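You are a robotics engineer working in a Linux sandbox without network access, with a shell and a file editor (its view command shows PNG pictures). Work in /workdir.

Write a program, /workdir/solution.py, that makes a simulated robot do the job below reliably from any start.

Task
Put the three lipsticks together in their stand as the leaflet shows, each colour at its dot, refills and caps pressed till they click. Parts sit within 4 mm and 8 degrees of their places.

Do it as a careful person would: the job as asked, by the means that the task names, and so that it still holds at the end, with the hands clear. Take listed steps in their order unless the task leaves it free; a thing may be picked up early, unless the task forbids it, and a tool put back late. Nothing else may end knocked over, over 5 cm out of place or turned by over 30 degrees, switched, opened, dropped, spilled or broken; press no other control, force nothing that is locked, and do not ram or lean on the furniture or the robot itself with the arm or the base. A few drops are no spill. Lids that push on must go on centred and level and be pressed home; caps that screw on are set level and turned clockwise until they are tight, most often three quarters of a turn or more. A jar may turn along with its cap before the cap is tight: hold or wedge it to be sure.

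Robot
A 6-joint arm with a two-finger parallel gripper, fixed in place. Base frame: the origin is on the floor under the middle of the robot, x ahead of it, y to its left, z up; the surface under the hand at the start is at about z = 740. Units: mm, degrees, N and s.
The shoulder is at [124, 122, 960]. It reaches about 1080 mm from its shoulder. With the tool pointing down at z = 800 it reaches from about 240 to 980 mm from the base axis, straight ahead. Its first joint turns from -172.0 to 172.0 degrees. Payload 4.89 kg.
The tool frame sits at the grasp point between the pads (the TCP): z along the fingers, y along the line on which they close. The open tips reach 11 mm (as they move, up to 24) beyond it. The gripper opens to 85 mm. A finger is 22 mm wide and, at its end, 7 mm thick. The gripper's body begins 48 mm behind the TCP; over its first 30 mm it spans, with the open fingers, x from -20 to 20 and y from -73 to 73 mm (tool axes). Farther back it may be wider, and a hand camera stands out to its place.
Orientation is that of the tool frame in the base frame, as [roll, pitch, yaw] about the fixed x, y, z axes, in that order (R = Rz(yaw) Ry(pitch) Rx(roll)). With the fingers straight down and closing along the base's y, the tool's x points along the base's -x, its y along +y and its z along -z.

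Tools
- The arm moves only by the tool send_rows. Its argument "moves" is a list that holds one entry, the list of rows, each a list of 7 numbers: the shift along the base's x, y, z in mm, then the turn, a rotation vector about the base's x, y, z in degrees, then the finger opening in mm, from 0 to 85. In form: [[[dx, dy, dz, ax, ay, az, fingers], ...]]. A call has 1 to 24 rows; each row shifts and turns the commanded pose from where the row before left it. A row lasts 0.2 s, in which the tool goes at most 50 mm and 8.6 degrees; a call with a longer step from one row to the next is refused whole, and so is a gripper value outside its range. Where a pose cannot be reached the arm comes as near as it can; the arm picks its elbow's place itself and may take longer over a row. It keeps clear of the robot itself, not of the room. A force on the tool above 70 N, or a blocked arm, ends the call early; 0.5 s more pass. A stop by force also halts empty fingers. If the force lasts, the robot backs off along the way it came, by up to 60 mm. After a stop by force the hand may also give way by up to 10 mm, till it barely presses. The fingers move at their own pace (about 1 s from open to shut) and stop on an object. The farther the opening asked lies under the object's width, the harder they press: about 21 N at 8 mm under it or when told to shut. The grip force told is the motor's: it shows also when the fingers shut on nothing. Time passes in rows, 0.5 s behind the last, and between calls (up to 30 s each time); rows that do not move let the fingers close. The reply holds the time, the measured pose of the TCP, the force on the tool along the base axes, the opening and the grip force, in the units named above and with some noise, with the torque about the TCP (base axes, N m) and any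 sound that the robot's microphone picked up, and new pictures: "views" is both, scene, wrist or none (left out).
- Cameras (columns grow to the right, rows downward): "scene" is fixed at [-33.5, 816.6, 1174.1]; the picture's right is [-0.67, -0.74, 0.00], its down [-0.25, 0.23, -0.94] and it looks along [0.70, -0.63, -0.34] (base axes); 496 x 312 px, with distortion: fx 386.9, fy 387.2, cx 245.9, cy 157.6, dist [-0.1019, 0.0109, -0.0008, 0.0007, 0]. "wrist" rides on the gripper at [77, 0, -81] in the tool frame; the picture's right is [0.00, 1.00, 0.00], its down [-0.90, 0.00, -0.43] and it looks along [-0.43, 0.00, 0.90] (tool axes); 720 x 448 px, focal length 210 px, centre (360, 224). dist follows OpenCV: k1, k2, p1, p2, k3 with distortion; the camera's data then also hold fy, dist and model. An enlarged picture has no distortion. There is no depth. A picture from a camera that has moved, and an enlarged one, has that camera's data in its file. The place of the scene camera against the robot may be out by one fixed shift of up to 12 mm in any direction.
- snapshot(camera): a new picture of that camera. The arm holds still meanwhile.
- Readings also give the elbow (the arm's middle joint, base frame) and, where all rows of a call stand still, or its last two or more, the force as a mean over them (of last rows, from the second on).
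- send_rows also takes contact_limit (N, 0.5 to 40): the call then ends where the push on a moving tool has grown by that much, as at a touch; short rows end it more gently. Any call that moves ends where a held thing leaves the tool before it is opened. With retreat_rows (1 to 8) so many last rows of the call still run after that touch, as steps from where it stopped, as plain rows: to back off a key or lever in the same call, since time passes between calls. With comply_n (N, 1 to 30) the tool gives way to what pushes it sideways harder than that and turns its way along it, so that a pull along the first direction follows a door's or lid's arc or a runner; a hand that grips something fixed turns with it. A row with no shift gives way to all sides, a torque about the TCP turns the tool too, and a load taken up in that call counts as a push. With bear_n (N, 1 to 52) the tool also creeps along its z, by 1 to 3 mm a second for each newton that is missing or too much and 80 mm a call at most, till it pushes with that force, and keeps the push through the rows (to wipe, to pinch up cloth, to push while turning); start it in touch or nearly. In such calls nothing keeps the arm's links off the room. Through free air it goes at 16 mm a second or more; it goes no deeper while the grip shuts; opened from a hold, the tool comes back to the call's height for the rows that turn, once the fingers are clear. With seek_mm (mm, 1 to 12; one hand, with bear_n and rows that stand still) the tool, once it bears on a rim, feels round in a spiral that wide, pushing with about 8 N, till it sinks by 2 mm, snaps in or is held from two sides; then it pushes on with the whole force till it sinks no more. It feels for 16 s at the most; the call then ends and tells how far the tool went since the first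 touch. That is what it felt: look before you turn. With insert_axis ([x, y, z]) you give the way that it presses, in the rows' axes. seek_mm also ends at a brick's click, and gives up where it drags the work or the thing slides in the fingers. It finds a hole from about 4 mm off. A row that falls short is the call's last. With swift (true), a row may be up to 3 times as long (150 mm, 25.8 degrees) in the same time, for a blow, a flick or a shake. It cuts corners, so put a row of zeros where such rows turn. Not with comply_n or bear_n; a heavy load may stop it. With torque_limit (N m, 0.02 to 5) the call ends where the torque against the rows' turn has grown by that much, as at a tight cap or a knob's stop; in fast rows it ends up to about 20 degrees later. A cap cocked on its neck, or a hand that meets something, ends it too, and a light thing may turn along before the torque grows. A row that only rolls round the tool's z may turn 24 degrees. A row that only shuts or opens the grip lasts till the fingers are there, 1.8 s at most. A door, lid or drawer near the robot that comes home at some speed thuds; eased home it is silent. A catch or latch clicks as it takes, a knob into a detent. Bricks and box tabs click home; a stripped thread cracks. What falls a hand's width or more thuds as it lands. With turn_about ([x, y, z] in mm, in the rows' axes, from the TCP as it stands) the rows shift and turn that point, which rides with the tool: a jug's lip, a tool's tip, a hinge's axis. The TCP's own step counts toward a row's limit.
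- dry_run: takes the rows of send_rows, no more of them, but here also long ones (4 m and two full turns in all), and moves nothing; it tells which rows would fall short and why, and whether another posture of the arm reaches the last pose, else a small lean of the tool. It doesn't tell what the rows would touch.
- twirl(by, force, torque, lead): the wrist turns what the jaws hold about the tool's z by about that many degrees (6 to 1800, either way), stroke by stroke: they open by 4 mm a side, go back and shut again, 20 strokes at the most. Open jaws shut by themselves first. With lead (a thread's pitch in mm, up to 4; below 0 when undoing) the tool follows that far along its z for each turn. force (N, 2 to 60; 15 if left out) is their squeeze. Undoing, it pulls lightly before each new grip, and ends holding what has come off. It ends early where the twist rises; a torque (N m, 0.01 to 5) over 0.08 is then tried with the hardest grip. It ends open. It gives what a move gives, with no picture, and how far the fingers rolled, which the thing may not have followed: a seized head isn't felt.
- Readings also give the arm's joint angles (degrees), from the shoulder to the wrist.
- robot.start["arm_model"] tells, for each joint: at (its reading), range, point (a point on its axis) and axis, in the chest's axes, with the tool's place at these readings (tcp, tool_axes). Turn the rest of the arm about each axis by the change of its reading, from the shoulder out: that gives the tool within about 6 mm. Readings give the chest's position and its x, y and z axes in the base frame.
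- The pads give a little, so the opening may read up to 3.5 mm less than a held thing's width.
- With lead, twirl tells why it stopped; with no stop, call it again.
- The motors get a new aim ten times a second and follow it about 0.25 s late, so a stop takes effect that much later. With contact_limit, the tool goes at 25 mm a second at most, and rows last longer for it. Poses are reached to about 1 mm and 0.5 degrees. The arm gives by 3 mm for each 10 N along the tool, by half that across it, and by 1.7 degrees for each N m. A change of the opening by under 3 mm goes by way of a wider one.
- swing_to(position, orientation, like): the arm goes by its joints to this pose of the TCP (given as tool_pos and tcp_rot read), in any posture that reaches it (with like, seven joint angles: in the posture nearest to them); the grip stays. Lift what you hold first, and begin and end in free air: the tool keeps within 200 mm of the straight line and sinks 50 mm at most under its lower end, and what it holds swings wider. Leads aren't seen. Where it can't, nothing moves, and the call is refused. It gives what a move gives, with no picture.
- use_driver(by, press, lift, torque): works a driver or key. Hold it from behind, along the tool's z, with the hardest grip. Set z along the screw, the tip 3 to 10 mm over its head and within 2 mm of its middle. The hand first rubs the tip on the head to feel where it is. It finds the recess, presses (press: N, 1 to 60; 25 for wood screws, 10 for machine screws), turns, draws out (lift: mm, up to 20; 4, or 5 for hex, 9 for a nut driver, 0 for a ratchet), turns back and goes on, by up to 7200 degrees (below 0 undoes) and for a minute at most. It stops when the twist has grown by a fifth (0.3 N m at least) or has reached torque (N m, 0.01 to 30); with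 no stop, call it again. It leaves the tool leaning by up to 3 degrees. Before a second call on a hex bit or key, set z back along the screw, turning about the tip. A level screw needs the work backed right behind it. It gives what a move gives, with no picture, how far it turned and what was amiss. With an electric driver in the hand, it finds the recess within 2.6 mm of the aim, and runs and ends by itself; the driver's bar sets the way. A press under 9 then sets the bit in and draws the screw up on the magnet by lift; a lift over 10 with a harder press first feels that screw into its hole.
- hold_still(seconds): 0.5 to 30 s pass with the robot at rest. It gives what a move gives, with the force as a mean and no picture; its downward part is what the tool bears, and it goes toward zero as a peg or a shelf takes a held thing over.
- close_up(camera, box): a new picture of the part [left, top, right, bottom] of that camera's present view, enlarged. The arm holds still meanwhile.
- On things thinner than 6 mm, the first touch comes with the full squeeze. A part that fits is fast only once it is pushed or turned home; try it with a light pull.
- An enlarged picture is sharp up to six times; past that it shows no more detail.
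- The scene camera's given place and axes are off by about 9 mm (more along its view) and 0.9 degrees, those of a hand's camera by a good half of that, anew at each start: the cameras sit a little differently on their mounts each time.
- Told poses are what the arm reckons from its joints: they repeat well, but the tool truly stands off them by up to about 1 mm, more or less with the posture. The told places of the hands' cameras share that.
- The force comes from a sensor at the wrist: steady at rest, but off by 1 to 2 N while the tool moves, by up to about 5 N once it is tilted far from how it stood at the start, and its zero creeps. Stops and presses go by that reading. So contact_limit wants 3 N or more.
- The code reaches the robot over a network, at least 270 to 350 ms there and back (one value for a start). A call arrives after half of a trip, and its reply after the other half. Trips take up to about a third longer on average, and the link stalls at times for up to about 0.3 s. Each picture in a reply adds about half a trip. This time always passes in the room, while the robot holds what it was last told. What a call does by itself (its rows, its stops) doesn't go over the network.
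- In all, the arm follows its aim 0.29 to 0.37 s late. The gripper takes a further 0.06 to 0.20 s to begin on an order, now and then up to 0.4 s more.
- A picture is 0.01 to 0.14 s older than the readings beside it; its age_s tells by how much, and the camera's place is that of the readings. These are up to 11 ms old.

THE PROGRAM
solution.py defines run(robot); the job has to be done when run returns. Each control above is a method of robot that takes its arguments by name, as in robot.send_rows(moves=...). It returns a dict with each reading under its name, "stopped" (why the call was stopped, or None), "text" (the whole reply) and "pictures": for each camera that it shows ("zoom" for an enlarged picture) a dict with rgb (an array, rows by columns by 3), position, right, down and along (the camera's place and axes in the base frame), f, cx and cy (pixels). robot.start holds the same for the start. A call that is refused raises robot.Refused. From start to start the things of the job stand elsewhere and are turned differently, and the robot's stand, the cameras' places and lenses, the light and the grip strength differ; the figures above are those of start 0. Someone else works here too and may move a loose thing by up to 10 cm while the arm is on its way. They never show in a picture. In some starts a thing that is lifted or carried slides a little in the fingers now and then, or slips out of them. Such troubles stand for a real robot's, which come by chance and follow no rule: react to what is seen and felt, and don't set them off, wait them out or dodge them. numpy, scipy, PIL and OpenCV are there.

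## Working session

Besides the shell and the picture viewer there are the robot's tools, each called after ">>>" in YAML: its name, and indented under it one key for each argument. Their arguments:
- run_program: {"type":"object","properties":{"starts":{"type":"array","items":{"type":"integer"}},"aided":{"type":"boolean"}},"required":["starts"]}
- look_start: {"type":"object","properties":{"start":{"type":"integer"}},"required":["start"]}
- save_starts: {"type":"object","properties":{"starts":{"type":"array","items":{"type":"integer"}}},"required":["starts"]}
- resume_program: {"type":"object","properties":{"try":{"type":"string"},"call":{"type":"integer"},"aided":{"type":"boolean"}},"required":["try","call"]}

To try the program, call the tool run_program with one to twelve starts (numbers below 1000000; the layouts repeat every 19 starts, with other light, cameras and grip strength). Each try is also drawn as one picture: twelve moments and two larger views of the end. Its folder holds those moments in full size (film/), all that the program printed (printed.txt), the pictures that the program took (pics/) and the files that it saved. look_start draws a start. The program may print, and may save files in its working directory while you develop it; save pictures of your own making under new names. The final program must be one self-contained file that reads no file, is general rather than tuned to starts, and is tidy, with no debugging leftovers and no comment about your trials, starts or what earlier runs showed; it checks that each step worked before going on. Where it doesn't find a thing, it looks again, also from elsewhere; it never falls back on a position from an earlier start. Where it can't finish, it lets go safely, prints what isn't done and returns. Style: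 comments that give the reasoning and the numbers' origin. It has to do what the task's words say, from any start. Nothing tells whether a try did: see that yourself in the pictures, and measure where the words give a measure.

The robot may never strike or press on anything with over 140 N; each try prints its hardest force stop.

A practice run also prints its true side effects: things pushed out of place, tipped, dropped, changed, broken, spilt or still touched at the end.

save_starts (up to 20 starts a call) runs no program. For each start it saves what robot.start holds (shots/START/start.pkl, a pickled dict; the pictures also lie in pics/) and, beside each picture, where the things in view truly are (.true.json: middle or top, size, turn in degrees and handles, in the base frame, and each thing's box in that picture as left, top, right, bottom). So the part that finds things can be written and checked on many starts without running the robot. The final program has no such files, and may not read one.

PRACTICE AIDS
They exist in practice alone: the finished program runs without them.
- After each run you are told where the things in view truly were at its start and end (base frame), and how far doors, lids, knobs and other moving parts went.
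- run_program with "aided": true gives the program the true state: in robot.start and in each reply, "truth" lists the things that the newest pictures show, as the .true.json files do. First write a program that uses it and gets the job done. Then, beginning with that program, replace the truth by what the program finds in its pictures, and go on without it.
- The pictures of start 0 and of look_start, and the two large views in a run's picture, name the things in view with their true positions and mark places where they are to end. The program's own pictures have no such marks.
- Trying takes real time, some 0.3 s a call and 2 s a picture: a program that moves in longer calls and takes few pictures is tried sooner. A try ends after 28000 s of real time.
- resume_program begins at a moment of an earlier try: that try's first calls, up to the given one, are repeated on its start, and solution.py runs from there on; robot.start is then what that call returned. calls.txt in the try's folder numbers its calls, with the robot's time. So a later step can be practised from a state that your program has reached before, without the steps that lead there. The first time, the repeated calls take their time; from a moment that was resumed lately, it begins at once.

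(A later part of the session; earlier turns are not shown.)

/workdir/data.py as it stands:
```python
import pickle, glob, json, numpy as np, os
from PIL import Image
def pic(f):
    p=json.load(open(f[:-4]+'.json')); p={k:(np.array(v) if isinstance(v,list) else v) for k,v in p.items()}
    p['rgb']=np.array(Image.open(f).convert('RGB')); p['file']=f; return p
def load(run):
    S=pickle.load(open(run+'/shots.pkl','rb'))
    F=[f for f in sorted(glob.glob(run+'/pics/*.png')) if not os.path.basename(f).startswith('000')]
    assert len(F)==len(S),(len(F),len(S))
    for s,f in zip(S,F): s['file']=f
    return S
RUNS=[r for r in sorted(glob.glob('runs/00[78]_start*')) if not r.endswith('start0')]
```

```bash
cd /workdir && cat src/c_leaf.py src/d_stand.py
```

```text
# ---------------------------------------------------------------------------------------------
# The leaflet.  Its pose is the middle of its foot line and the yaw from its front to its back.
# ---------------------------------------------------------------------------------------------
def on_leaflet(across, up):
    across, up = np.broadcast_arrays(across, up)
    return np.multiply.outer(across, (0, 1, 0)) + np.multiply.outer(up, LEAFLET_RISE)


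def placed(poses, points, z):
    """Points given in a thing's own axes, for each of its poses (x, y, yaw)."""
    return at_height(poses, z)[:, None] + points @ turn(poses[:, 2]).transpose(0, 2, 1)


def leaflet_paint(views, poses):
    """Paper inside the outline and wood outside it; a wall has no wood at its sides."""
    along, up = np.linspace(-185, 185, 6), np.linspace(25, 125, 3)
    pairs = [(on_leaflet(along, 20), on_leaflet(along, 0) - (20, 0, 0))]
    pairs += [(on_leaflet(s * (LEAFLET_HALF - 20), up), on_leaflet(s * (LEAFLET_HALF + 20), up))
              for s in (-1, 1)]
    paper, wood = (placed(poses, np.vstack(p), TABLE) for p in zip(*pairs))
    total = 0
    for view in views:
        is_paper, seen = view.paint_match(paper, PAINTS.index('grey'))
        is_wood, seen_too = view.paint_match(wood, PAINTS.index('wood'))
        total += (is_paper * is_wood - 0.3 * seen * seen_too).mean(1)
    return total


def leaflet_edges(views, poses, blur):
    along, up = np.linspace(-200, 200, 24), np.linspace(10, LEAFLET_SLOPE - 10, 18)
    lines = [(on_leaflet(along, v), (0, 1, 0)) for v in (0, LEAFLET_SLOPE)]
    lines += [(on_leaflet(s * LEAFLET_HALF, up), LEAFLET_RISE) for s in (-1, 1)]
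    own = np.vstack([line for line, _ in lines])
    points = placed(poses, own, TABLE)
    tangents = placed(poses, own + np.vstack([0 * p + t for p, t in lines]), TABLE) - points
    middle = points[0].mean(0)
    return mean_match([(*v.edge_match(points, tangents, blur * v.scale(middle)), 1.0)
                       for v in views], 0.8)


def leaflet_print(views, pose):
    """How full of edges the face is, from 0 to 1: the drawings tell it from a plain wall."""
    face = on_leaflet(*grid(np.linspace(-180, 180, 40), np.linspace(30, 280, 28)).T)
    points = placed(pose[None], face, TABLE)
    matches = []
    for view in views:
        blur = 4 * view.scale(points[0].mean(0))
        level, seen = view.edge_match(points, turn(pose[2])[:, 1], blur)
        matches.append((np.abs(level), seen, 1.0))
    return float(ramp(mean_match(matches, 0.5)[0], 0.03, 0.12))


def find_leaflet(views):
    """The leaflet's likeliest pose anywhere in front of the arm, and how well its outline fits."""
    places = grid(np.arange(0, 1250, 25.0), np.arange(-1200, 1200, 25.0))
    places = places[np.abs(np.linalg.norm(places - ARM_AXIS, axis=1) - 850) < 400]
    bearing = np.degrees(np.arctan2(*(places - ARM_AXIS).T[::-1]))
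    poses = [np.column_stack([places, bearing + skew]) for skew in range(-60, 61, 6)]
    values = np.concatenate([leaflet_paint(views, p) for p in poses])
    fits = []
    for pose in peaks(np.vstack(poses), values, 40, 6):
        pose, fit = climb(lambda p, size: leaflet_edges(views, p, 12 * size)
                          + 0.3 * leaflet_paint(views, p) / len(views), pose, (12, 12, 3), 4)
        fits.append((fit * leaflet_print(views, pose), pose))
    fit, pose = max(fits, key=lambda f: f[0])
    return pose, fit


# ---------------------------------------------------------------------------------------------
# The stand.  Its pose is its middle and the yaw of its length; the dots lie on its -y side.
# ---------------------------------------------------------------------------------------------
def circle(radius, count):
    """Points and tangents of a level circle about the origin."""
    angle = np.linspace(0, 2 * np.pi, count, endpoint=False)
    out = at_height(np.column_stack([np.cos(angle), np.sin(angle)]), 0.0)
    return radius * out, np.cross(UP, out)


@dataclass
class Stand:
    pose: np.ndarray
    order: tuple          # the dots' colours along its x

    def place(self, colour, y):
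        x = DOT_PITCH * (self.order.index(colour) - 1)
        return at_height(self.pose, STAND_TOP) + turn(self.pose[2]) @ (x, y, 0)

    def dot(self, colour):
        return self.place(colour, DOT_Y)

    def hole(self, colour):
        return self.place(colour, HOLE_Y)


def dot_paint(views, colour, places):
    """The colour inside the dot and marble round it; a case or a lipstick has none round it."""
    centres = at_height(places, STAND_TOP)[:, None]
    inside = mean_match([(*v.paint_match(centres + circle(4, 5)[0], PAINTS.index(colour)), 1.0)
                         for v in views], 0.5)
    around = mean_match([(*v.paint_match(centres + circle(10.5, 8)[0], PAINTS.index('grey')), 1.0)
                         for v in views], 0.5)
    return inside * around


def dot_score(views, colour, places, blur):
    rim, tangents = circle(DOT_RADIUS, 48)
    points = at_height(places, STAND_TOP)[:, None] + rim
    edges = mean_match([(*v.edge_match(points, tangents, blur * v.scale(points[0, 0])), 1.0)
                        for v in views], 0.5)
    return edges * (0.3 + 0.7 * np.sqrt(dot_paint(views, colour, places)))


def find_dots(views, colour, places, count=1):
    """Up to `count` dots of this colour near the given places, each as (centre, score)."""
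    found = []
    for place in peaks(places, dot_paint(views, colour, places), 10, count + 1):
        place, _ = climb(lambda p, size: dot_score(views, colour, p, max(2 * size, 0.5)),
                         place, (1.6, 1.6), 7)
        score = dot_score(views, colour, place[None], 1.0)[0]
        if score > GOOD_DOT and all(np.linalg.norm(place - c[:2]) > 5 for c, _ in found):
            found.append((at_height(place, STAND_TOP), score))
    return sorted(found, key=lambda f: -f[1])[:count]


def stand_outline(views, pose):
    """How well the edges of the top face and the rims of the holes fit."""
    (x, y), along = STAND_HALF, np.linspace(-0.9, 0.9, 12)[:, None]
    lines = [((0, s * y, 0) + along * (x, 0, 0), (1, 0, 0)) for s in (-1, 1)]
    lines += [((s * x, 0, 0) + along * (0, y, 0), (0, 1, 0)) for s in (-1, 1)]
    rim, round_it = circle(11.8, 16)
    lines += [(rim + (k * DOT_PITCH, HOLE_Y, 0), round_it) for k in (-1, 0, 1)]
    points = placed(pose[None], np.vstack([p for p, _ in lines]), STAND_TOP)
    tangents = np.vstack([0 * p + t for p, t in lines]) @ turn(pose[2]).T
    return mean_match([(*v.edge_match(points, tangents, 2 * v.scale(points[0, 0])), 1.0)
                       for v in views], 0.5)[0]


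def find_stand(views, places):
    """The stand, from three dots in a row in any order; None if they are not seen."""
    dots = {colour: find_dots(views, colour, places, 3) for colour in COLOURS}
    best, best_fit = None, 0.1
    for order in itertools.permutations(COLOURS):
        for (a, _), (b, _), (c, _) in itertools.product(*(dots[colour] for colour in order)):
            # 6 mm allow for the scale that a camera misplaced by 8 mm sees.
            if abs(np.linalg.norm(c - a) - 2 * DOT_PITCH) > 6 or np.linalg.norm(a + c - 2 * b) > 6:
                continue
            yaw = np.degrees(np.arctan2(c[1] - a[1], c[0] - a[0]))
            pose = np.append(((a + b + c) / 3 - turn(yaw) @ (0, DOT_Y, 0))[:2], yaw)
            fit = stand_outline(views, pose)
            if fit > best_fit:
                best, best_fit = Stand(pose, order), fit
    return best


def square(centre, half, step):
    return centre[:2] + grid(*[np.arange(-half, half + step / 2, step)] * 2)


def dots_near(view, stand, reach):
    """The dots that this view shows within `reach` of where the stand has them, by colour."""
    found = {c: find_dots([view], c, square(stand.dot(c), reach, 2)) for c in COLOURS}
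    return {c: dots[0][0] for c, dots in found.items()
            if dots and np.linalg.norm(dots[0][0] - stand.dot(c)) < 1.5 * reach}


def fit_stand(stand, dots):
    """The stand moved onto the dots seen.  With a single dot it keeps its yaw."""
    def misses(pose):
        moved = Stand(pose, stand.order)
        return np.concatenate([(moved.dot(c) - dot)[:2] for c, dot in dots.items()]
                              + [0.1 * (pose[2:] - stand.pose[2])])
    return Stand(least_squares(misses, stand.pose, loss='soft_l1', f_scale=0.3).x, stand.order)


def fit_mount(views, stand):
    """The hand camera's true place on its mount, from the dots seen from several sides.

    Returns the camera's error (shift, turn), the stand, and the typical miss in mm.
    """
    seen = [(view, colour, view.project(dot))
            for view in views for colour, dot in dots_near(view, stand, 16).items()]

    def misses(x):
        moved = Stand(x[6:], stand.order)
        for view in views:
            view.correct(x[:6])
        on_dots = [(v.project(moved.dot(c)) - pixel) / v.scale(moved.dot(c)) for v, c, pixel in seen]
        # A dot is good to 0.15 mm; the mount is told to about 4 mm and half a degree.
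        return np.concatenate([np.ravel(on_dots) / 0.15, x[:3] / 4, x[3:6] / 0.5])

    if len(seen) < 9:
        return None, stand, np.inf
    fit = least_squares(misses, np.append(np.zeros(6), stand.pose), loss='soft_l1')
    fit = least_squares(misses, fit.x, loss='cauchy', f_scale=2)
    return fit.x[:6], Stand(fit.x[6:], stand.order), 0.15 * np.percentile(np.abs(fit.fun[:-6]), 75)
```

```bash
cd /workdir && cat src/e_parts.py src/f_arm.py
```

```text
# ---------------------------------------------------------------------------------------------
# The parts: cases, refills and caps
# ---------------------------------------------------------------------------------------------
class Silhouette:
    """Where a turned part's edges and paints appear to one camera, for many poses at once."""

    def __init__(self, view, part, feet, axes, sunk):
        self.view, self.part, self.sunk = view, part, sunk
        self.feet, self.axes = feet[:, None], np.broadcast_to(axes, feet.shape)[:, None]
        to_eye = view.eye - self.feet
        self.eye_height = (to_eye * self.axes).sum(-1)
        aside = to_eye - self.eye_height[..., None] * self.axes
        self.eye_aside = np.maximum(np.linalg.norm(aside, axis=-1), 1e-6)
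        self.front = unit(aside)
        self.side = np.cross(self.axes, self.front)
        # Seen from within 6 degrees of the axis the flank shows nothing, from 17 on all.
        self.flank = ramp((self.eye_aside - part.shape.radius) / np.linalg.norm(to_eye, axis=-1),
                          0.1, 0.3)
        self.top = 1.0 * (self.eye_height > part.shape.height)

    def points(self, height, radius, angle):
        """Points at an angle round the axis from the camera's side, and the tangents round it."""
        cos, sin = np.cos(angle)[..., None], np.sin(angle)[..., None]
        along = self.feet + np.reshape(height, (-1, 1)) * self.axes
        return along + radius * (cos * self.front + sin * self.side), cos * self.side - sin * self.front

    def grazing(self, radius):
        return np.arccos(np.minimum(radius / self.eye_aside, 1))

    def edges(self, blur):
        shape, near, far = self.part.shape, np.linspace(-0.8, 0.8, 10), np.linspace(-1, 1, 18)
        lines = []
        for (low, high, radius), sign in itertools.product(shape.walls, (-1, 1)):
            heights = np.arange(max(low, self.sunk + 1), high, 2.5)
            points, _ = self.points(heights, radius, sign * self.grazing(radius))
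            lines.append((points, np.broadcast_to(self.axes, points.shape), self.flank))
        for height, radius in shape.rings:
            if height >= self.sunk:
                lines.append((*self.points(height, radius, near * self.grazing(radius)), self.flank))
        for (height, radius), facing in zip(shape.ends, (1 - self.top, self.top)):
            beyond = np.pi + far * 0.85 * (np.pi - self.grazing(radius))
            lines.append((*self.points(height, radius, beyond), facing * self.flank))
        all_round = far * 0.945 * np.pi
        lines.append((*self.points(shape.walls[0][1], shape.radius, all_round), 1 - self.flank))
        for height, radius in shape.bore:
            lines.append((*self.points(height, radius, all_round), self.top))
        points, tangents, weights = self.join(lines)
        blur *= self.view.scale(self.feet[0, 0] + self.axes[0, 0] * shape.height / 2)
        return (*self.view.edge_match(points, tangents, blur), weights)

    def paints(self):
        shape, spots = self.part.shape, []
        for rows, angles, weight in ((shape.coat, np.array([-0.7, 0, 0.7]), self.flank),
                                     (shape.lid, np.arange(8) * np.pi / 4, self.top)):
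            for height, radius, paint in rows:
                if height > self.sunk:
                    points, _ = self.points(height, radius, angles)
                    index = PAINTS.index(self.part.colour if paint == 'own' else paint)
                    spots.append((points, np.full(points.shape[:2], index), weight))
        points, paints, weights = self.join(spots)
        return (*self.view.paint_match(points, paints), weights, paints)

    @staticmethod
    def join(pieces):
        return (np.concatenate([p for p, _, _ in pieces], 1),
                np.concatenate([q for _, q, _ in pieces], 1),
                np.concatenate([np.broadcast_to(w, p.shape[:2]) for p, _, w in pieces], 1))


def part_paint(shown):
    """Each of the part's paints must show; one that is out of sight counts as a fair match."""
    match, seen, weight, paint = (np.hstack(c) for c in zip(*(s.paints() for s in shown)))
    shares = [((match * weight * (paint == p)).sum(1) + 0.2)
              / ((seen * weight * (paint == p)).sum(1) + 0.5) for p in np.unique(paint[0])]
    return np.prod(shares, 0) ** (1 / len(shares)) * ramp(np.min(shares, 0), 0, 0.3) \
        * ramp((seen * weight).sum(1), 0, 5)


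def part_score(views, part, feet, axes, sunk, blur):
    """About 0.5 for a true match.  `sunk` is how much of the part, from its foot, is hidden.

    A part without a colour is matched by its edges alone.
    """
    shown = [Silhouette(v, part, feet, axes, sunk) for v in views]
    edges = mean_match([s.edges(blur) for s in shown], 0.6)
    return edges * (0.1 + 0.9 * np.sqrt(part_paint(shown))) if part.colour else edges


def showing(views, point):
    """The views whose frame holds this point, or nearly."""
    return [v for v in views if np.all(np.abs(v.project(point) / v.rgb.shape[1::-1] - 0.5) < 0.55)]


def shift(direction, reach, stride=1.0):
    """A freedom of fit_part: along a direction, up to `reach` mm each way."""
    return np.append(stride * np.asarray(direction, float), np.zeros(3)), reach / stride


def swing(direction, reach):
    """A freedom of fit_part: the axis leans to that direction, up to `reach` degrees each way."""
    per_mm = 0.06       # about what moves the part's ends by 1 mm
    return np.append(np.zeros(3), per_mm * direction), np.radians(reach) / per_mm


def level_shifts(reach):
    return [shift((1, 0, 0), reach), shift((0, 1, 0), reach)]


def fit_part(views, part, freedoms, sunk=0.0, step=0.6):
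    """The part moved to where it matches best, with its score.

    All poses within the freedoms are tried, `step` mm apart, since a part has many edges side by
    side that would trap a plain climb; the best is then refined.
    """
    views, moves = showing(views, part.middle), np.array([move for move, _ in freedoms])
    if not views:
        return Part(part.kind, part.colour, part.foot, part.axis)

    def pose(amounts):
        change = amounts @ moves
        axes = unit(part.axis + change[..., 3:])
        return part.middle + change[..., :3] - axes * part.shape.height / 2, axes

    def score(amounts, blur):
        return part_score(views, part, *pose(amounts), sunk, blur)

    tried = grid(*[step * np.arange(-(reach // step), reach // step + 1) for _, reach in freedoms])
    values = np.concatenate([score(tried[i:i + 2000], 0.8 * step) for i in range(0, len(tried), 2000)])
    best, _ = climb(lambda amounts, size: score(amounts, max(0.8 * step * size, 0.35)),
                    tried[np.argmax(values)], np.full(len(moves), step / 2), 4)
    return Part(part.kind, part.colour, *pose(best), float(score(best[None], 0.5)[0]))


def hidden_foot(kind):
    return RACK_TOP - FLOORS[1] if kind == 'refill' else 0.0


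def distinct(parts):
    """Best first, and of two that would stand in each other only the better."""
    kept = []
    for part in sorted(parts, key=lambda p: -p.score):
        if all(np.linalg.norm(part.middle - k.middle) > 15 for k in kept):
            kept.append(part)
    return kept


def find_upright(views, kind, colour, places, count):
    """The best matches of a part that stands at one of the places, best first."""
    part, found = Part(kind, colour, None), []
    feet = at_height(places, np.mean(FLOORS))
    shown = [Silhouette(v, part, feet, UP, hidden_foot(kind)) for v in views]
    for foot in peaks(feet, part_paint(shown), 14, count):
        found.append(fit_part(views, Part(kind, colour, foot), level_shifts(6) + [shift(UP, 2)],
                              hidden_foot(kind), step=2))
    return distinct(found)


def find_lying(views, kind, colour, places, count):
    """The best matches of a part that lies with its middle over one of the places, best first."""
    part, found = Part(kind, colour, None), []
    middles = at_height(places, np.mean(FLOORS) + part.shape.radius)
    # Only places that show one of the part's vivid paints nearby are worth trying all round.
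    vivid = PAINTS.index(colour if kind == 'case' else 'gold')
    shows = mean_match([(*v.paint_match(middles[:, None] + circle(17 * (kind == 'cap') + 3, 12)[0],
                                        vivid), 1.0) for v in views], 0.5)
    middles = middles[np.argsort(-shows)[:1200]]
    axes = np.repeat(circle(1, 24)[0], len(middles), 0)
    poses = np.hstack([np.tile(middles, (24, 1)), axes])
    feet = poses[:, :3] - axes * part.shape.height / 2
    paint = part_paint([Silhouette(v, part, feet, axes, 0.0) for v in views])
    for pose in peaks(poses, paint, 10, count):
        for axis in (pose[3:], -pose[3:]):      # its two ends look much alike
            guess = Part(kind, colour, pose[:3] - axis * part.shape.height / 2, axis)
            side = np.cross(UP, axis)
            freedoms = [shift(axis, 8), shift(side, 4), shift(UP, 2), swing(side, 14)]
            found.append(fit_part(views, guess, freedoms, step=2))
    return distinct(found)


# ---------------------------------------------------------------------------------------------
# The arm.  The fingers always close along a level line, so a yaw and a lean give the tool's
# orientation: at yaw 0 the camera is on the -x side, and a lean points the fingers away from it.
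# ---------------------------------------------------------------------------------------------
class Upset(Exception):
    """A step did not work; the job can go on after a new look."""


class GiveUp(Exception):
    """The job can't be finished."""


def tool(yaw, lean):
    return Rotation.from_euler('yz', (-lean, yaw), degrees=True).as_matrix() @ np.diag([-1.0, 1, -1])


def bearing(point):
    """The direction of a point from the arm's first joint."""
    return np.degrees(np.arctan2(point[..., 1] - ARM_AXIS[1], point[..., 0] - ARM_AXIS[0]))


def wrap(angle):
    return (angle + 180) % 360 - 180


def reachable(pos, rot):
    """Whether the two long links (817 mm together) span to the wrist without stretching out.

    From the arm model: the wrist is 242 mm behind the TCP, 134 mm beside the links' plane, and
    its first joint is another 100 mm off.
    """
    wrist = pos - 242 * rot[:, 2] - at_height(ARM_AXIS, SHOULDER_Z)
    out = np.hypot(*wrist[:2])
    if out < 240:
        return False
    first = np.arctan2(wrist[1], wrist[0]) - np.arcsin(134 / out)
    aside = np.array([-np.sin(first), np.cos(first), 0])
    return np.linalg.norm(wrist - 134 * aside - 100 * unit(np.cross(rot[:, 2], aside))) < 805


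def hand_points(opening):
    """Points all over the hand, in the tool's axes: fingers, knuckles, body and camera."""
    def box(x, y, z, step):
        return grid(*[np.linspace(a, b, int((b - a) / step) + 2) for a, b in (x, y, z)])

    half = opening / 2
    return np.vstack([box((-11, 11), (-half - 14, half + 14), (-15, TIP), 6),
                      box((-20, 20), (-half - 33, half + 33), (-80, -15), 10),
                      box((-42, 42), (-42, 42), (-200, -75), 20),
                      box((55, 99), (-22, 22), (-115, -62), 11)])


class Arm:
    def __init__(self, robot):
        self.robot = robot
        self.heard = ''
        self.read(robot.start)
        self.grip = WIDE
        self.white, self.mount_error = np.zeros(2), np.zeros(6)
        self.lens = robot.start['pictures']['wrist']
        self.size = np.array(self.lens['rgb'].shape[1::-1], float)
        self.mounts = []
        self.place_by(self.lens)

    def read(self, reply):
        self.pos = np.array(reply['tool_pos'], float)
        self.rot = Rotation.from_euler('xyz', reply['tcp_rot'], degrees=True).as_matrix()
        self.opening = reply['opening']
        self.heard += str(reply.get('heard') or '')
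        return reply.get('stopped') or ('out of reach' if 'out of reach' in reply['text'] else None)

    def place_by(self, picture):
        """Takes the tool's pose from a picture's camera, so that the two agree exactly.

        The camera's told place in the tool is averaged over all pictures: each pair of readings
        gives it to about 0.3 mm.
        """
        eye, axes = np.array(picture['position'], float), camera_axes(picture)
        self.mounts.append(np.vstack([(eye - self.pos) @ self.rot, self.rot.T @ axes]))
        mount = np.mean(self.mounts, 0)
        self.eye, self.eye_axes = mount[0], Rotation.from_matrix(mount[1:]).as_matrix()
        self.rot = axes @ self.eye_axes.T
        self.pos = eye - self.rot @ self.eye

    @property
    def yaw(self):
        return np.degrees(np.arctan2(-self.rot[0, 1], self.rot[1, 1]))

    @property
    def lean(self):
        return np.degrees(np.arctan2(self.rot[:, 2] @ turn(self.yaw)[:, 0], -self.rot[2, 2]))

    def send(self, rows, **stops):
        """Runs the rows, 24 to a call; tells why they were stopped, or None."""
        for first in range(0, len(rows), 24):
            moves = [[[float(x) for x in row] for row in rows[first:first + 24]]]
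            stopped = self.read(self.robot.send_rows(moves=moves, views='none', **stops))
            if stopped:
                return stopped
        return None

    def move(self, pos, yaw=None, lean=None, step=40.0, **stops):
        """Goes in a straight line; tells why it was stopped, or None.

        The rows count from the measured pose, so each move makes up for the last one's error.
        The yaw goes the way round that keeps the wrist's last joint away from its end stops.
        """
        yaw, lean = self.yaw if yaw is None else yaw, self.lean if lean is None else lean
        swept = (wrap(yaw - bearing(pos)) - wrap(self.yaw - bearing(self.pos))
                 + wrap(bearing(pos) - bearing(self.pos)))
        shift = pos - self.pos
        count = int(max(np.linalg.norm(shift) / step, np.hypot(swept, lean - self.lean) / 8)) + 1
        rots = [self.rot] + [tool(self.yaw + swept * t, self.lean + (lean - self.lean) * t)
                             for t in np.arange(1, count + 1) / count]
        rows = [[*shift / count, *Rotation.from_matrix(b @ a.T).as_rotvec(degrees=True), self.grip]
                for a, b in zip(rots, rots[1:])]
        return self.send(rows + [[0] * 6 + [self.grip]], **stops)    # a last row to settle

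    def slide(self, by, step=40.0, **stops):
        """A shift without any turn.  Straight down, it keeps its line to about 0.15 mm."""
        count = int(np.linalg.norm(by) / step) + 1
        return self.send([[*by / count, 0, 0, 0, self.grip]] * count + [[0] * 6 + [self.grip]], **stops)

    def go(self, pos, yaw=None, lean=None, **options):
        """A move that nothing should stop."""
        stopped = self.move(pos, yaw, lean, **options)
        if stopped:
            raise Upset(f'the arm was stopped: {stopped}')

    def rise(self, z=TRAVEL_Z):
        """Straight up to this height, if the tool is below it."""
        stopped = self.pos[2] < z - 3 and self.slide(UP * (z - self.pos[2]))
        if stopped and self.pos[2] < TRAVEL_Z - 5:
            raise Upset(f'the arm was stopped: {stopped}')

    def fingers(self, opening):
        self.grip = opening
        self.send([[0] * 6 + [opening]])

    def unhidden(self, picture):
        """1 for each pixel whose ray passes the fingers (22 mm wide) and the gripper's body."""
        rows, columns = picture['rgb'].shape[:2]
        pixels = np.dstack(np.meshgrid(np.arange(columns), np.arange(rows)))
        rays = at_height((pixels - (picture['cx'], picture['cy'])) / picture['f'], 1.0)
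        rays = rays @ (self.eye_axes @ Rotation.from_rotvec(self.mount_error[3:], degrees=True).as_matrix()).T
        eye = self.eye + self.eye_axes @ self.mount_error[:3]
        hidden = np.zeros((rows, columns), bool)
        for face in (12, -12):
            _, y, z = np.moveaxis(eye + rays * (face - eye[0]) / np.minimum(rays[..., :1], -1e-6), 2, 0)
            beyond_pad = np.abs(y) - self.opening / 2
            hidden |= (z < TIP + 2) & (beyond_pad > -0.5) & (beyond_pad < 16 + 30 * ramp(z, 0, -30))
            hidden |= z < -40
        return np.float32(~hidden)

    def picture(self, box=None):
        """A new view through the hand camera, of its whole frame or enlarged from a box of it."""
        if box is None:
            picture = self.robot.snapshot(camera='wrist')['pictures']['wrist']
        else:
            reply = self.robot.close_up(camera='wrist', box=[float(x) for x in box])
            picture = reply['pictures']['zoom']
        self.place_by(picture)
        return View(picture, self.white, self.mount_error, self.unhidden(picture))

    def look_at(self, point, half):
        """An enlarged view that shows `half` mm to each side of the point."""
        q = ((point - self.pos) @ self.rot - self.eye) @ self.eye_axes
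        f, depth = self.lens['f'], max(q[2], 30)
        span = self.size * np.clip(f * half / depth / self.size[1], 1 / 12, 1 / 2)   # up to 6 times
        middle = np.clip((self.lens['cx'], self.lens['cy']) + f * q[:2] / depth, span, self.size - span)
        return self.picture([*(middle - span), *(middle + span)])

    def look_wide(self):
        """Two enlarged views that cover the frame above the fingers, which begin at 59 % of it."""
        width, height = self.size * 0.59
        return [self.picture([left, 0, left + width, height]) for left in (0, self.size[0] - width)]
```

```bash
cd /workdir && cat src/g_job.py devtail.py dev.py
```

```text
# ---------------------------------------------------------------------------------------------
# The job
# ---------------------------------------------------------------------------------------------
class Table:
    """What is known of the things on the table, and the looking that keeps it up to date."""

    def __init__(self, arm):
        self.arm = arm
        self.leaflet = self.stand = None
        self.loose = []          # parts on the table, in a tray or in the rack
        self.seated = {}         # parts in the stand, by (kind, colour of their dot)

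    # -- room for the hand ----------------------------------------------------------------
    def from_leaflet(self, points):
        """Points in the leaflet's axes: x from its foot line to its back, z from the table."""
        return (points - at_height(self.leaflet, TABLE)) @ turn(self.leaflet[2])

    def leaflet_gap(self, points):
        """How far the points are outside the wedge of the leaflet and its prop (195 mm deep)."""
        x, y, z = self.from_leaflet(points).T
        return np.max([z * LEAFLET_RISE[0] - x * LEAFLET_RISE[2], np.abs(y) - LEAFLET_HALF,
                       z - LEAFLET_SLOPE * LEAFLET_RISE[2], x - 195], 0)

    def stand_gap(self, points):
        q = (points - at_height(self.stand.pose, STAND_TOP)) @ turn(self.stand.pose[2])
        return np.max([np.abs(q[:, 0]) - STAND_HALF[0], np.abs(q[:, 1]) - STAND_HALF[1], q[:, 2]], 0)

    def gap(self, points, apart_from=(), stand=True):
        """Each point's distance from the nearest known thing."""
        gaps = [self.leaflet_gap(points)] + ([self.stand_gap(points)] if stand else [])
        for part in self.loose + list(self.seated.values()):
            if part not in apart_from:
                along = (points - part.middle) @ part.axis
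                aside = np.linalg.norm(points - part.middle - np.outer(along, part.axis), axis=1)
                gaps.append(np.maximum(aside - part.shape.radius,
                                       np.abs(along) - part.shape.height / 2))
        return np.min(gaps, 0)

    # -- first looks ----------------------------------------------------------------------
    def find_leaflet(self):
        """Looks round from above the start; the picture's wide side reaches 750 mm and more."""
        arm, views = self.arm, []
        arm.rise(SURVEY_Z + 80)
        pos = arm.pos
        for lean, sides in ((0, (-70, 0, 70)), (20, (105, 35, -35, -105))):
            for side in sides:
                arm.move(pos, bearing(pos) + side, lean)    # a pose that falls short serves too
                views.append(arm.picture())
            arm.white = white_from_table(np.vstack([v.rgb for v in views]))
            for view in views:
                view.rate_paints(arm.white)
            self.leaflet, fit = find_leaflet(views)
            note('leaflet', self.leaflet, fit)
            if fit > GOOD_LEAFLET:
                return
        raise GiveUp('the leaflet, and with it the place of work, was not found')

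    def view_from(self, pos, yaw):
        """Goes to look down from above the leaflet's height, as near to pos as the arm reaches."""
        pos = at_height(pos, SURVEY_Z)
        outward = turn(bearing(pos))[:, 0]
        yaw = bearing(pos) + np.clip(wrap(yaw - bearing(pos)), -110, 110)
        pos = at_height(ARM_AXIS, SURVEY_Z) + outward * max(np.linalg.norm(pos[:2] - ARM_AXIS), 330)
        while not reachable(pos, tool(yaw, 0)):
            pos -= 10 * outward
        self.arm.rise()
        self.arm.grip = WIDE if self.arm.grip != SHUT else SHUT
        if self.leaflet_gap(np.linspace(self.arm.pos, pos, 20)).min() < 110:
            self.arm.rise(SURVEY_Z)
        self.arm.move(pos, yaw, 0)

    def viewpoints(self):
        """Yields views of the table before the leaflet: first from three places, then from more."""
        for x, y, side in ((-150, 0, 0), (-150, -220, 0), (-150, 220, 0), (-120, 180, 65),
                           (-300, 100, 20), (-300, -100, -20), (-120, -180, -65)):
            if self.stand:      # the parts lie to both sides of the stand
                y += self.from_leaflet(at_height(self.stand.pose, TABLE))[1]
            self.view_from(placed(self.leaflet[None], np.array([[x, y, 0]]), 0.0)[0, 0],
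                           self.leaflet[2] + side)
            yield self.arm.look_wide()

    def places(self, around=None, reach=0):
        """Places 4 mm apart where a thing may be: round a point, or anywhere near the leaflet."""
        if around is None:
            own = at_height(grid(np.arange(-480, 100, 4.0), np.arange(-640, 640, 4.0)), 0.0)
            places = placed(self.leaflet[None], own, TABLE)[0]
        else:
            places = at_height(square(around, reach, 4.0), TABLE)
        return places[self.leaflet_gap(places) > 0, :2]

    def survey(self):
        """Finds the stand, measures the camera's mount on it, and finds the nine parts."""
        views = []
        for count, pair in enumerate(self.viewpoints(), 1):
            if not views:
                self.arm.white = white_from_table(np.vstack([v.rgb for v in pair]))
                for view in pair:
                    view.rate_paints(self.arm.white)
            views += pair
            if not self.stand:
                self.stand = find_stand(pair, self.places())
                if self.stand:
                    self.measure_mount()
                    for view in views:
                        view.correct(self.arm.mount_error)
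            if self.stand and count >= 3:
                self.take_stock(views)
                if len(self.loose) == 9:
                    break
        if not self.stand:
            raise GiveUp('the stand was not found')
        pose, fit = climb(lambda p, size: leaflet_edges(views, p, 6 * size), self.leaflet, (6, 6, 1.5), 3)
        note('leaflet again', pose, fit)
        if fit > GOOD_LEAFLET:
            self.leaflet = pose

    def measure_mount(self):
        """The camera sits up to 8 mm off its told place; a case needs well under 1 mm.

        Turning the hand shows the offset across the tool, and looking aslant the offset along it.
        """
        arm = self.arm
        for _ in range(3):
            centre, views = at_height(self.stand.pose, STAND_TOP), []
            ahead = bearing(centre)
            for side, offset in ((0, (0, 0, 200)), (-75, (-30, 0, 136)), (0, (-40, 90, 136)),
                                 (0, (-40, -90, 136)), (75, (-30, 0, 136)), (0, (20, 0, 136))):
                pos, rot = centre + turn(ahead) @ offset, tool(ahead + side, 0)
                if reachable(pos, rot) and self.leaflet_gap(pos + hand_points(WIDE) @ rot.T).min() > 25:
                    arm.go(pos, ahead + side, 0)
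                    views.append(arm.look_at(centre, 75))
            error, stand, miss = fit_mount(views, self.stand)
            note('mount', error, stand.pose, miss)
            if miss < 0.4:
                arm.mount_error, self.stand = error, stand
                return
            self.find_stand_again()
        raise GiveUp('the hand camera could not be calibrated on the stand')

    def take_stock(self, views):
        """The best case and refill of each colour, and the three best caps."""
        places = self.places()
        places = places[self.stand_gap(at_height(places, TABLE)) > 5]
        found = [part for kind in ('case', 'refill') for colour in COLOURS
                 for part in find_upright(views, kind, colour, places, 3)]
        found += find_upright(views, 'cap', 'clear', places, 12)
        self.loose = []
        for part in distinct(found):
            alike = [p for p in self.loose if (p.kind, p.colour) == (part.kind, part.colour)]
            note('stock', part)
            if part.score > GOOD_PART and len(alike) < (3 if part.kind == 'cap' else 1):
                self.loose.append(part)

    # -- looking again --------------------------------------------------------------------
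    def views_round(self, point, half):
        """Yields enlarged views of the table round a point, from three sides."""
        for side in (-35, 35, 0):
            yaw = bearing(point) + side
            self.view_from(point - (60 if side else 140) * turn(yaw)[:, 0], yaw)
            yield self.arm.look_at(at_height(point, STAND_TOP), half)

    def find_stand_again(self):
        """Looks for the stand round its last place; what is seated in it has moved with it."""
        old, views = self.stand, []
        for view in self.views_round(at_height(old.pose, TABLE), 190):
            views.append(view)
            new = find_stand(views, self.places(old.pose, 200))
            if new:
                self.move_stand(new)
                return
        raise GiveUp('the stand was not found again')

    def move_stand(self, stand):
        self.stand = stand
        for (_, colour), part in self.seated.items():
            part.foot = at_height(stand.hole(colour), part.shape.seat)

    def best_match(self, views, kind, colour, places):
        """The part, upright or lying, where no other known part is; None if it isn't there."""
        others = self.loose + list(self.seated.values())
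        found = []
        for search in (find_upright, find_lying):
            found += [p for p in search(views, kind, colour, places, 8) if p.score > GOOD_PART
                      and all(np.linalg.norm(p.middle - o.middle) > 18 for o in others)]
        note('matches', *found)
        return max(found, key=lambda p: p.score, default=None)

    def search(self, kind, colour, last_seen=None):
        """Looks for a part round where it was last seen, then all over the table."""
        part, views = None, []
        if last_seen is not None:
            views = list(self.views_round(last_seen, 160))
            part = self.best_match(views, kind, colour, self.places(last_seen, 170))
        if not part:
            views = []
            for count, pair in enumerate(self.viewpoints(), 1):
                views = views[-4:] + pair
                part = self.best_match(views, kind, colour, self.places()) if count >= 3 else None
                if part:
                    break
        if not part:
            raise GiveUp(f'the {colour} {kind} was not found')
        self.loose.append(part)
        return part


class Job:
    def __init__(self, robot):
        self.arm = Arm(robot)
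        self.table = Table(self.arm)
        self.held = None         # the part in the fingers, in the tool's axes
        self.between_pads = [0.0]    # where held parts were seen along the closing line
        self.last_seen = None    # where the part being worked on was, if it has gone missing

    def work(self):
        self.table.find_leaflet()
        self.table.survey()
        # The leaflet's order: all cases, then all refills, then all caps.
        for kind, colour in itertools.product(SHAPES, COLOURS):
            self.assemble(kind, colour)
        self.arm.rise(TRAVEL_Z + 60)

    def assemble(self, kind, colour):
        self.last_seen = None
        for _ in range(8):
            try:
                if not self.held:
                    self.fetch(kind, 'clear' if kind == 'cap' else colour)
                self.insert(colour)
                return
            except Upset as upset:
                print(f'{colour} {kind}: {upset}')
                self.back_off()
        raise GiveUp(f'the {colour} {kind} did not go in')

    def back_off(self):
        """Straight up out of trouble, with the fingers open unless they still hold the part."""
        arm = self.arm
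        if self.held and not self.gripping():
            self.last_seen, self.held = self.in_hand().foot, None
        if not self.held:
            arm.fingers(READY)
        arm.move(at_height(arm.pos, max(arm.pos[2], TRAVEL_Z)))

    # -- holding --------------------------------------------------------------------------
    def gripping(self):
        """The pads give, so the opening may read up to 3.5 mm under the part's width."""
        return -4.5 < self.arm.opening - 2 * self.held.shape.radius < 2

    def hold(self, part):
        arm = self.arm
        self.held = Part(part.kind, part.colour, (part.foot - arm.pos) @ arm.rot, part.axis @ arm.rot)

    def in_hand(self):
        arm, held = self.arm, self.held
        return Part(held.kind, held.colour, arm.pos + arm.rot @ held.foot, arm.rot @ held.axis)

    def upright_lean(self):
        """The lean of the tool at which the held part stands upright."""
        return np.degrees(np.arctan2(-self.held.axis[0], -self.held.axis[2]))

    def tool_for(self, foot, yaw):
        """The tool's pose that has the held part upright with its foot there."""
        lean = self.upright_lean()
        return foot - tool(yaw, lean) @ self.held.foot, yaw, lean

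    def choose(self, poses, apart_from, stand=True):
        """Of (pos, yaw, lean), the one with room for the hand that turns and leans least.

        More than 12 mm of room is no better; a turn of 45 degrees is worth 1 mm, as is a lean of 5.
        """
        hand, rated = hand_points(READY), []
        for pos, yaw, lean in poses:
            rot = tool(yaw, lean)
            if reachable(pos, rot) and reachable(at_height(pos, TRAVEL_Z), rot):
                room = self.table.gap(pos + hand @ rot.T, apart_from, stand).min()
                worth = min(room, 12) - abs(wrap(yaw - bearing(pos))) / 45 - abs(lean) / 5
                rated.append((worth, room, (pos, yaw, lean)))
        if not rated:
            raise GiveUp('a part is out of reach')
        _, room, pose = max(rated, key=lambda r: r[0])
        note('choose', room, wrap(pose[1] - bearing(pose[0])), pose[2])
        return pose

    # -- picking --------------------------------------------------------------------------
    def fetch(self, kind, colour):
        table = self.table
        known = [p for p in table.loose if (p.kind, p.colour) == (kind, colour)]
        if self.last_seen is not None or not known:
            part = table.search(kind, colour, self.last_seen)
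        else:
            part = max(known, key=lambda p: p.score)
        if not part.upright:
            raise GiveUp('lying')
        try:
            self.pick(part)
            self.last_seen = None
        except Upset:
            self.last_seen = part.foot
            raise
        finally:
            table.loose.remove(part)

    @staticmethod
    def grip_pose(part, yaw, lean):
        """A leaning finger's lower corner dips by 11 sin(lean); the tips are raised by half that."""
        tips = part.foot + UP * (part.shape.tips + 5.5 * np.sin(np.radians(lean)))
        return tips - TIP * tool(yaw, lean)[:, 2], yaw, lean

    def see(self, part, reach):
        """Looks at a loose part from here and moves it to where it is seen."""
        view = self.arm.look_at(part.middle, 45)
        fit = fit_part([view], part, level_shifts(reach), hidden_foot(part.kind))
        note('see', fit, fit.foot - part.foot)
        if fit.score < GOOD_PART:
            raise Upset('it is not where it was')
        part.foot = fit.foot
        return view

    def pick(self, part):
        arm, views = self.arm, []
        part.foot[2] = min(FLOORS, key=lambda z: abs(z - part.foot[2]))
        ahead = bearing(part.foot)
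        pos, yaw, lean = self.choose([self.grip_pose(part, ahead + side, lean) for lean in (0, 10, 15, 20, 25, 30)
                                      for side in range(-90, 91, 15)], [part])
        arm.rise()
        arm.grip = READY
        arm.go(at_height(pos, TRAVEL_Z), yaw, lean)
        views.append(self.see(part, 8))
        # Someone may move it while the hand comes down: a last look from 10 mm over its top.
        over = UP * (part.shape.height - part.shape.tips + 10)
        arm.go(self.grip_pose(part, yaw, lean)[0] + over, yaw, lean)
        views.append(self.see(part, 4))
        # Only on the right floor do the two views, and the part's size in them, agree.
        fits = [fit_part(views, Part(part.kind, part.colour, views[-1].ground(views[-1].project(part.foot), z)),
                         level_shifts(1.5), hidden_foot(part.kind)) for z in FLOORS]
        note('floor', *fits)
        part.foot = max(fits, key=lambda p: p.score).foot
        arm.go(*self.grip_pose(part, yaw, lean), step=5, contact_limit=4)
        arm.fingers(SHUT)
        self.hold(part)
        note('grip', arm.opening, self.held.foot)
        if not self.gripping():
            self.held = None
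            raise Upset('the fingers did not close on it')
        self.held.foot[1] = np.median(self.between_pads)     # the fingers centre it

    # -- inserting ------------------------------------------------------------------------
    def check_hold(self):
        """Measures the part in the fingers, where it may have slid."""
        arm, part = self.arm, self.in_hand()
        if not self.gripping():
            raise Upset('it slipped out of the fingers')
        view = arm.look_at(part.middle, 40)
        part, side = self.in_hand(), arm.rot[:, 1]
        bare = Part(part.kind, '', part.foot, part.axis)    # the fingers' shade dulls its colours
        ahead, ray = np.cross(side, part.axis), unit(part.middle - view.eye)
        fit = fit_part([view], bare, [shift(ahead, 1.2), shift(side, 1.5)], step=0.3)
        # One view hardly tells depth, so the wider search counts only if it fits clearly better.
        bare.foot = bare.foot + side * ((fit.foot - bare.foot) @ side)
        slid = fit_part([view], bare, [shift(np.cross(side, ray), 12), shift(ray, 12, 4), swing(ahead, 16)])
        note('hold', fit, (fit.foot - part.foot) @ arm.rot, 'free', (slid.foot - fit.foot) @ arm.rot, slid.axis @ ahead, slid.score - fit.score)
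        if slid.score > fit.score + 0.06:
            note('SLID')
            fit = slid
        if fit.score < GOOD_PART:
            raise Upset('it is not seen in the fingers')
        fit.colour = part.colour
        self.hold(fit)
        self.between_pads.append(self.held.foot[1])

    def check_stand(self):
        """Measures the stand from here: the arm's own error is then the same as when inserting."""
        table = self.table
        view = self.arm.look_at(table.stand.dot(table.stand.order[1]), 80)
        dots = dots_near(view, table.stand, 4)
        if len(dots) < 2:
            note('dots', dots)
            table.find_stand_again()
            raise Upset('the stand is not where it was')
        stand = fit_stand(table.stand, dots)
        note('stand', len(dots), stand.pose - table.stand.pose)
        table.move_stand(stand)

    def insert(self, colour):
        arm, table = self.arm, self.table
        kind, shape = self.held.kind, self.held.shape

        def over(z):
            return self.tool_for(at_height(table.stand.hole(colour), z), yaw)

        ahead, poses = bearing(table.stand.hole(colour)), []
        for yaw in ahead + np.arange(-90, 91, 15):
            poses.append(over(shape.seat))
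        below = [part for (_, c), part in table.seated.items() if c == colour]
        yaw = self.choose(poses, below, stand=False)[1]
        arm.rise()
        pos, _, lean = over(shape.mouth)
        arm.go(at_height(pos, TRAVEL_Z), yaw, lean)
        self.check_stand()
        self.check_hold()
        for attempt in range(4):
            arm.go(*over(shape.mouth + 10))
            self.check_hold()
            arm.go(*over(shape.mouth + 4))
            # The joints stick and slip by about 0.4 mm sideways: nudge till it is centred.
            for nudges in range(8):
                miss = at_height(table.stand.hole(colour) - self.in_hand().foot, 0.0)
                if np.linalg.norm(miss) < (0.3 if kind == 'case' else 0.5):
                    break
                arm.slide(0.7 * miss)
            arm.heard = ''
            stopped = arm.slide(UP * (shape.seat - 3 - self.in_hand().foot[2]), step=3, contact_limit=8)
            short = self.in_hand().foot[2] - shape.seat
            note('INSERT', kind, colour, 'nudges', nudges, miss[:2], 'short', short, arm.heard, (stopped or '')[:20])
            if not self.gripping():
                raise Upset('it slipped out of the fingers')
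            if short < 5:
                break
        else:
            raise Upset('it stays on the rim')
        if kind != 'case' and not arm.heard:
            arm.slide(-6 * UP, step=2, contact_limit=18)
            note('PRESS', self.in_hand().foot[2] - shape.seat, arm.heard)
        part = Part(kind, self.held.colour, at_height(table.stand.hole(colour), shape.seat))
        arm.fingers(READY - 4)
        self.held, self.last_seen = None, part.foot
        arm.rise()
        sunk = 0 if kind == 'cap' else shape.mouth - shape.seat
        fit = fit_part([arm.look_at(part.middle, 45)], Part(kind, '', part.foot), level_shifts(3), sunk)
        note('seated', fit, fit.foot - part.foot)
        if fit.score < GOOD_PART or np.linalg.norm(fit.foot - part.foot) > 4:
            raise Upset('it is not seen in its seat')
        table.seated[kind, colour] = part


def run(robot):
    job = Job(robot)
    try:
        job.work()
    except (GiveUp, Upset, robot.Refused) as why:
        print('Not finished:', why)


# ---- development only
import pickle, builtins, time
np.set_printoptions(precision=2, suppress=True, linewidth=200)
_LOG = None
def _fmt(x):
    if isinstance(x, Part): return f'<{x.colour} {x.kind} {x.foot} {"" if x.axis[2] > .9999 else x.axis} s={x.score:.2f}>'
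    if isinstance(x, (float, np.floating)): return f'{x:.2f}'
    return str(x)
def note(*a):
    if _LOG: builtins.print(*map(_fmt, a), file=_LOG, flush=True)
def print(*a):
    note('!!', *a); builtins.print(*a)
class _Spy:
    def __init__(s, robot):
        s.r = robot; s.start = robot.start; s.Refused = robot.Refused; s.n = 0; s.shots = []; s.last = robot.start
    def __getattr__(s, name):
        def call(**k):
            r = getattr(s.r, name)(**k); s.n += 1
            if 'tool_pos' in r:
                s.last = r
                note(f'  #{s.n}', name[:4], r['clock'], r['tool_pos'], 'F', r['wrist_force'], 'o', r['opening'], r.get('heard') or '', (r['stopped'] or '')[:70], 'SHORT' if 'out of reach' in r['text'] else '', {a: b for a, b in k.items() if a not in ('moves', 'views')} or '')
            else:
                s.shots.append(dict(n=s.n, pos=s.last['tool_pos'], rot=s.last['tcp_rot'], opening=s.last['opening'], truth=r.get('truth')))
                note(f'  #{s.n}', name[:4])
            return r
        return call
_run = run
_Job = Job
def run(robot):
    global _LOG, Job
    _LOG = open('log.txt', 'w'); spy = _Spy(robot); jobs = []
    def Job(r): jobs.append(_Job(r)); return jobs[-1]
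    try: _run(spy)
    finally:
        j = jobs[0]; note('END seated', len(j.table.seated), 'clock', spy.last['clock'], 'cpu', time.process_time())
        pickle.dump(dict(shots=spy.shots, white=j.arm.white, X=j.arm.mount_error, leaflet=j.table.leaflet, stand=j.table.stand and j.table.stand.pose), open('shots.pkl', 'wb'))
import pickle, time, numpy as np
from sol import *
from data import load, pic, RUNS
from tl import draw, undist
from PIL import Image
CAL=pickle.load(open('calib.pkl','rb'))
def mask(p,pos,R,opening):
    v=View.__new__(View); eye=np.array(p['position']); ax=camera_axes(p)
    px=np.stack(np.meshgrid(np.arange(720),np.arange(448)),-1)-[p['cx']-.5,p['cy']-.5]
    ray=at_height(px/p['f'],1.)@ax.T@R; e=(eye-pos)@R; hid=np.zeros((448,720),bool)
    for x in (13,-13):
        t=(x-e[0])/np.minimum(ray[...,0],-1e-6); y=e[1]+t*ray[...,1]; z=e[2]+t*ray[...,2]
        hid|=(z<26)&(np.abs(y)>opening/2-1)&(np.abs(y)<opening/2+45)|(z<-40)
    return (~hid).astype(np.float32)
def white(run):
    S=load(run); s=[s for s in S if s['tag'] in('centre','top')][0]; return white_from_table(pic(s['file'])['rgb'])
def view(s,w,X=np.zeros(6)):
    p=pic(s['file']); return View(p,w,X[:6],mask(p,s['pos'],s['R'],s['opening']))
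def sheet(ims,cols,scale,out='v/a.png'):
    ims=[cv2.resize(i,None,fx=scale,fy=scale,interpolation=cv2.INTER_AREA) for i in ims]
    while len(ims)%cols: ims.append(ims[0]*0)
    Image.fromarray(np.vstack([np.hstack(ims[i:i+cols]) for i in range(0,len(ims),cols)])).save(out)
import glob, os, types
class Run:
        s.path=path; s.d=pickle.load(open(path+'/shots.pkl','rb'))
        F=[f for f in sorted(glob.glob(path+'/pics/*.png'),key=lambda f:int(os.path.basename(f).split('_')[0])) if not os.path.basename(f).startswith('000')]
        F=F[len(F)-len(s.d['shots']):]
        s.shots={h['n']:dict(h,file=f) for h,f in zip(s.d['shots'],F)}
        s.start=pickle.load(open('shots/0/start.pkl','rb'))
    def arm(s,n):
        h=s.shots[n]; a=Arm(types.SimpleNamespace(start=s.start)); a.read(dict(tool_pos=h['pos'],tcp_rot=h['rot'],opening=h['opening'],text='')); a.white=s.d['white']; a.mount_error=s.d['X']; return a
    def view(s,n):
        a=s.arm(n); p=pic(s.shots[n]['file']); return View(p,a.white,a.mount_error,a.unhidden(p))
    def rgb(s,n):
        im=pic(s.shots[n]['file'])['rgb'].copy(); cv2.putText(im,str(n),(8,30),0,1,(0,255,0),2); return im
def outline(v,p,sunk=0,im=None,col=(0,255,0)):
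    got=[]; o=v.edge_match
    v.edge_match=lambda P,T,b:(got.append(P),o(P,T,b))[1]
    w=Silhouette(v,p,p.foot[None],p.axis,sunk).edges(1)[2]; del v.edge_match
    return draw(v,got[0][0][w[0]>.3],col,im)
```

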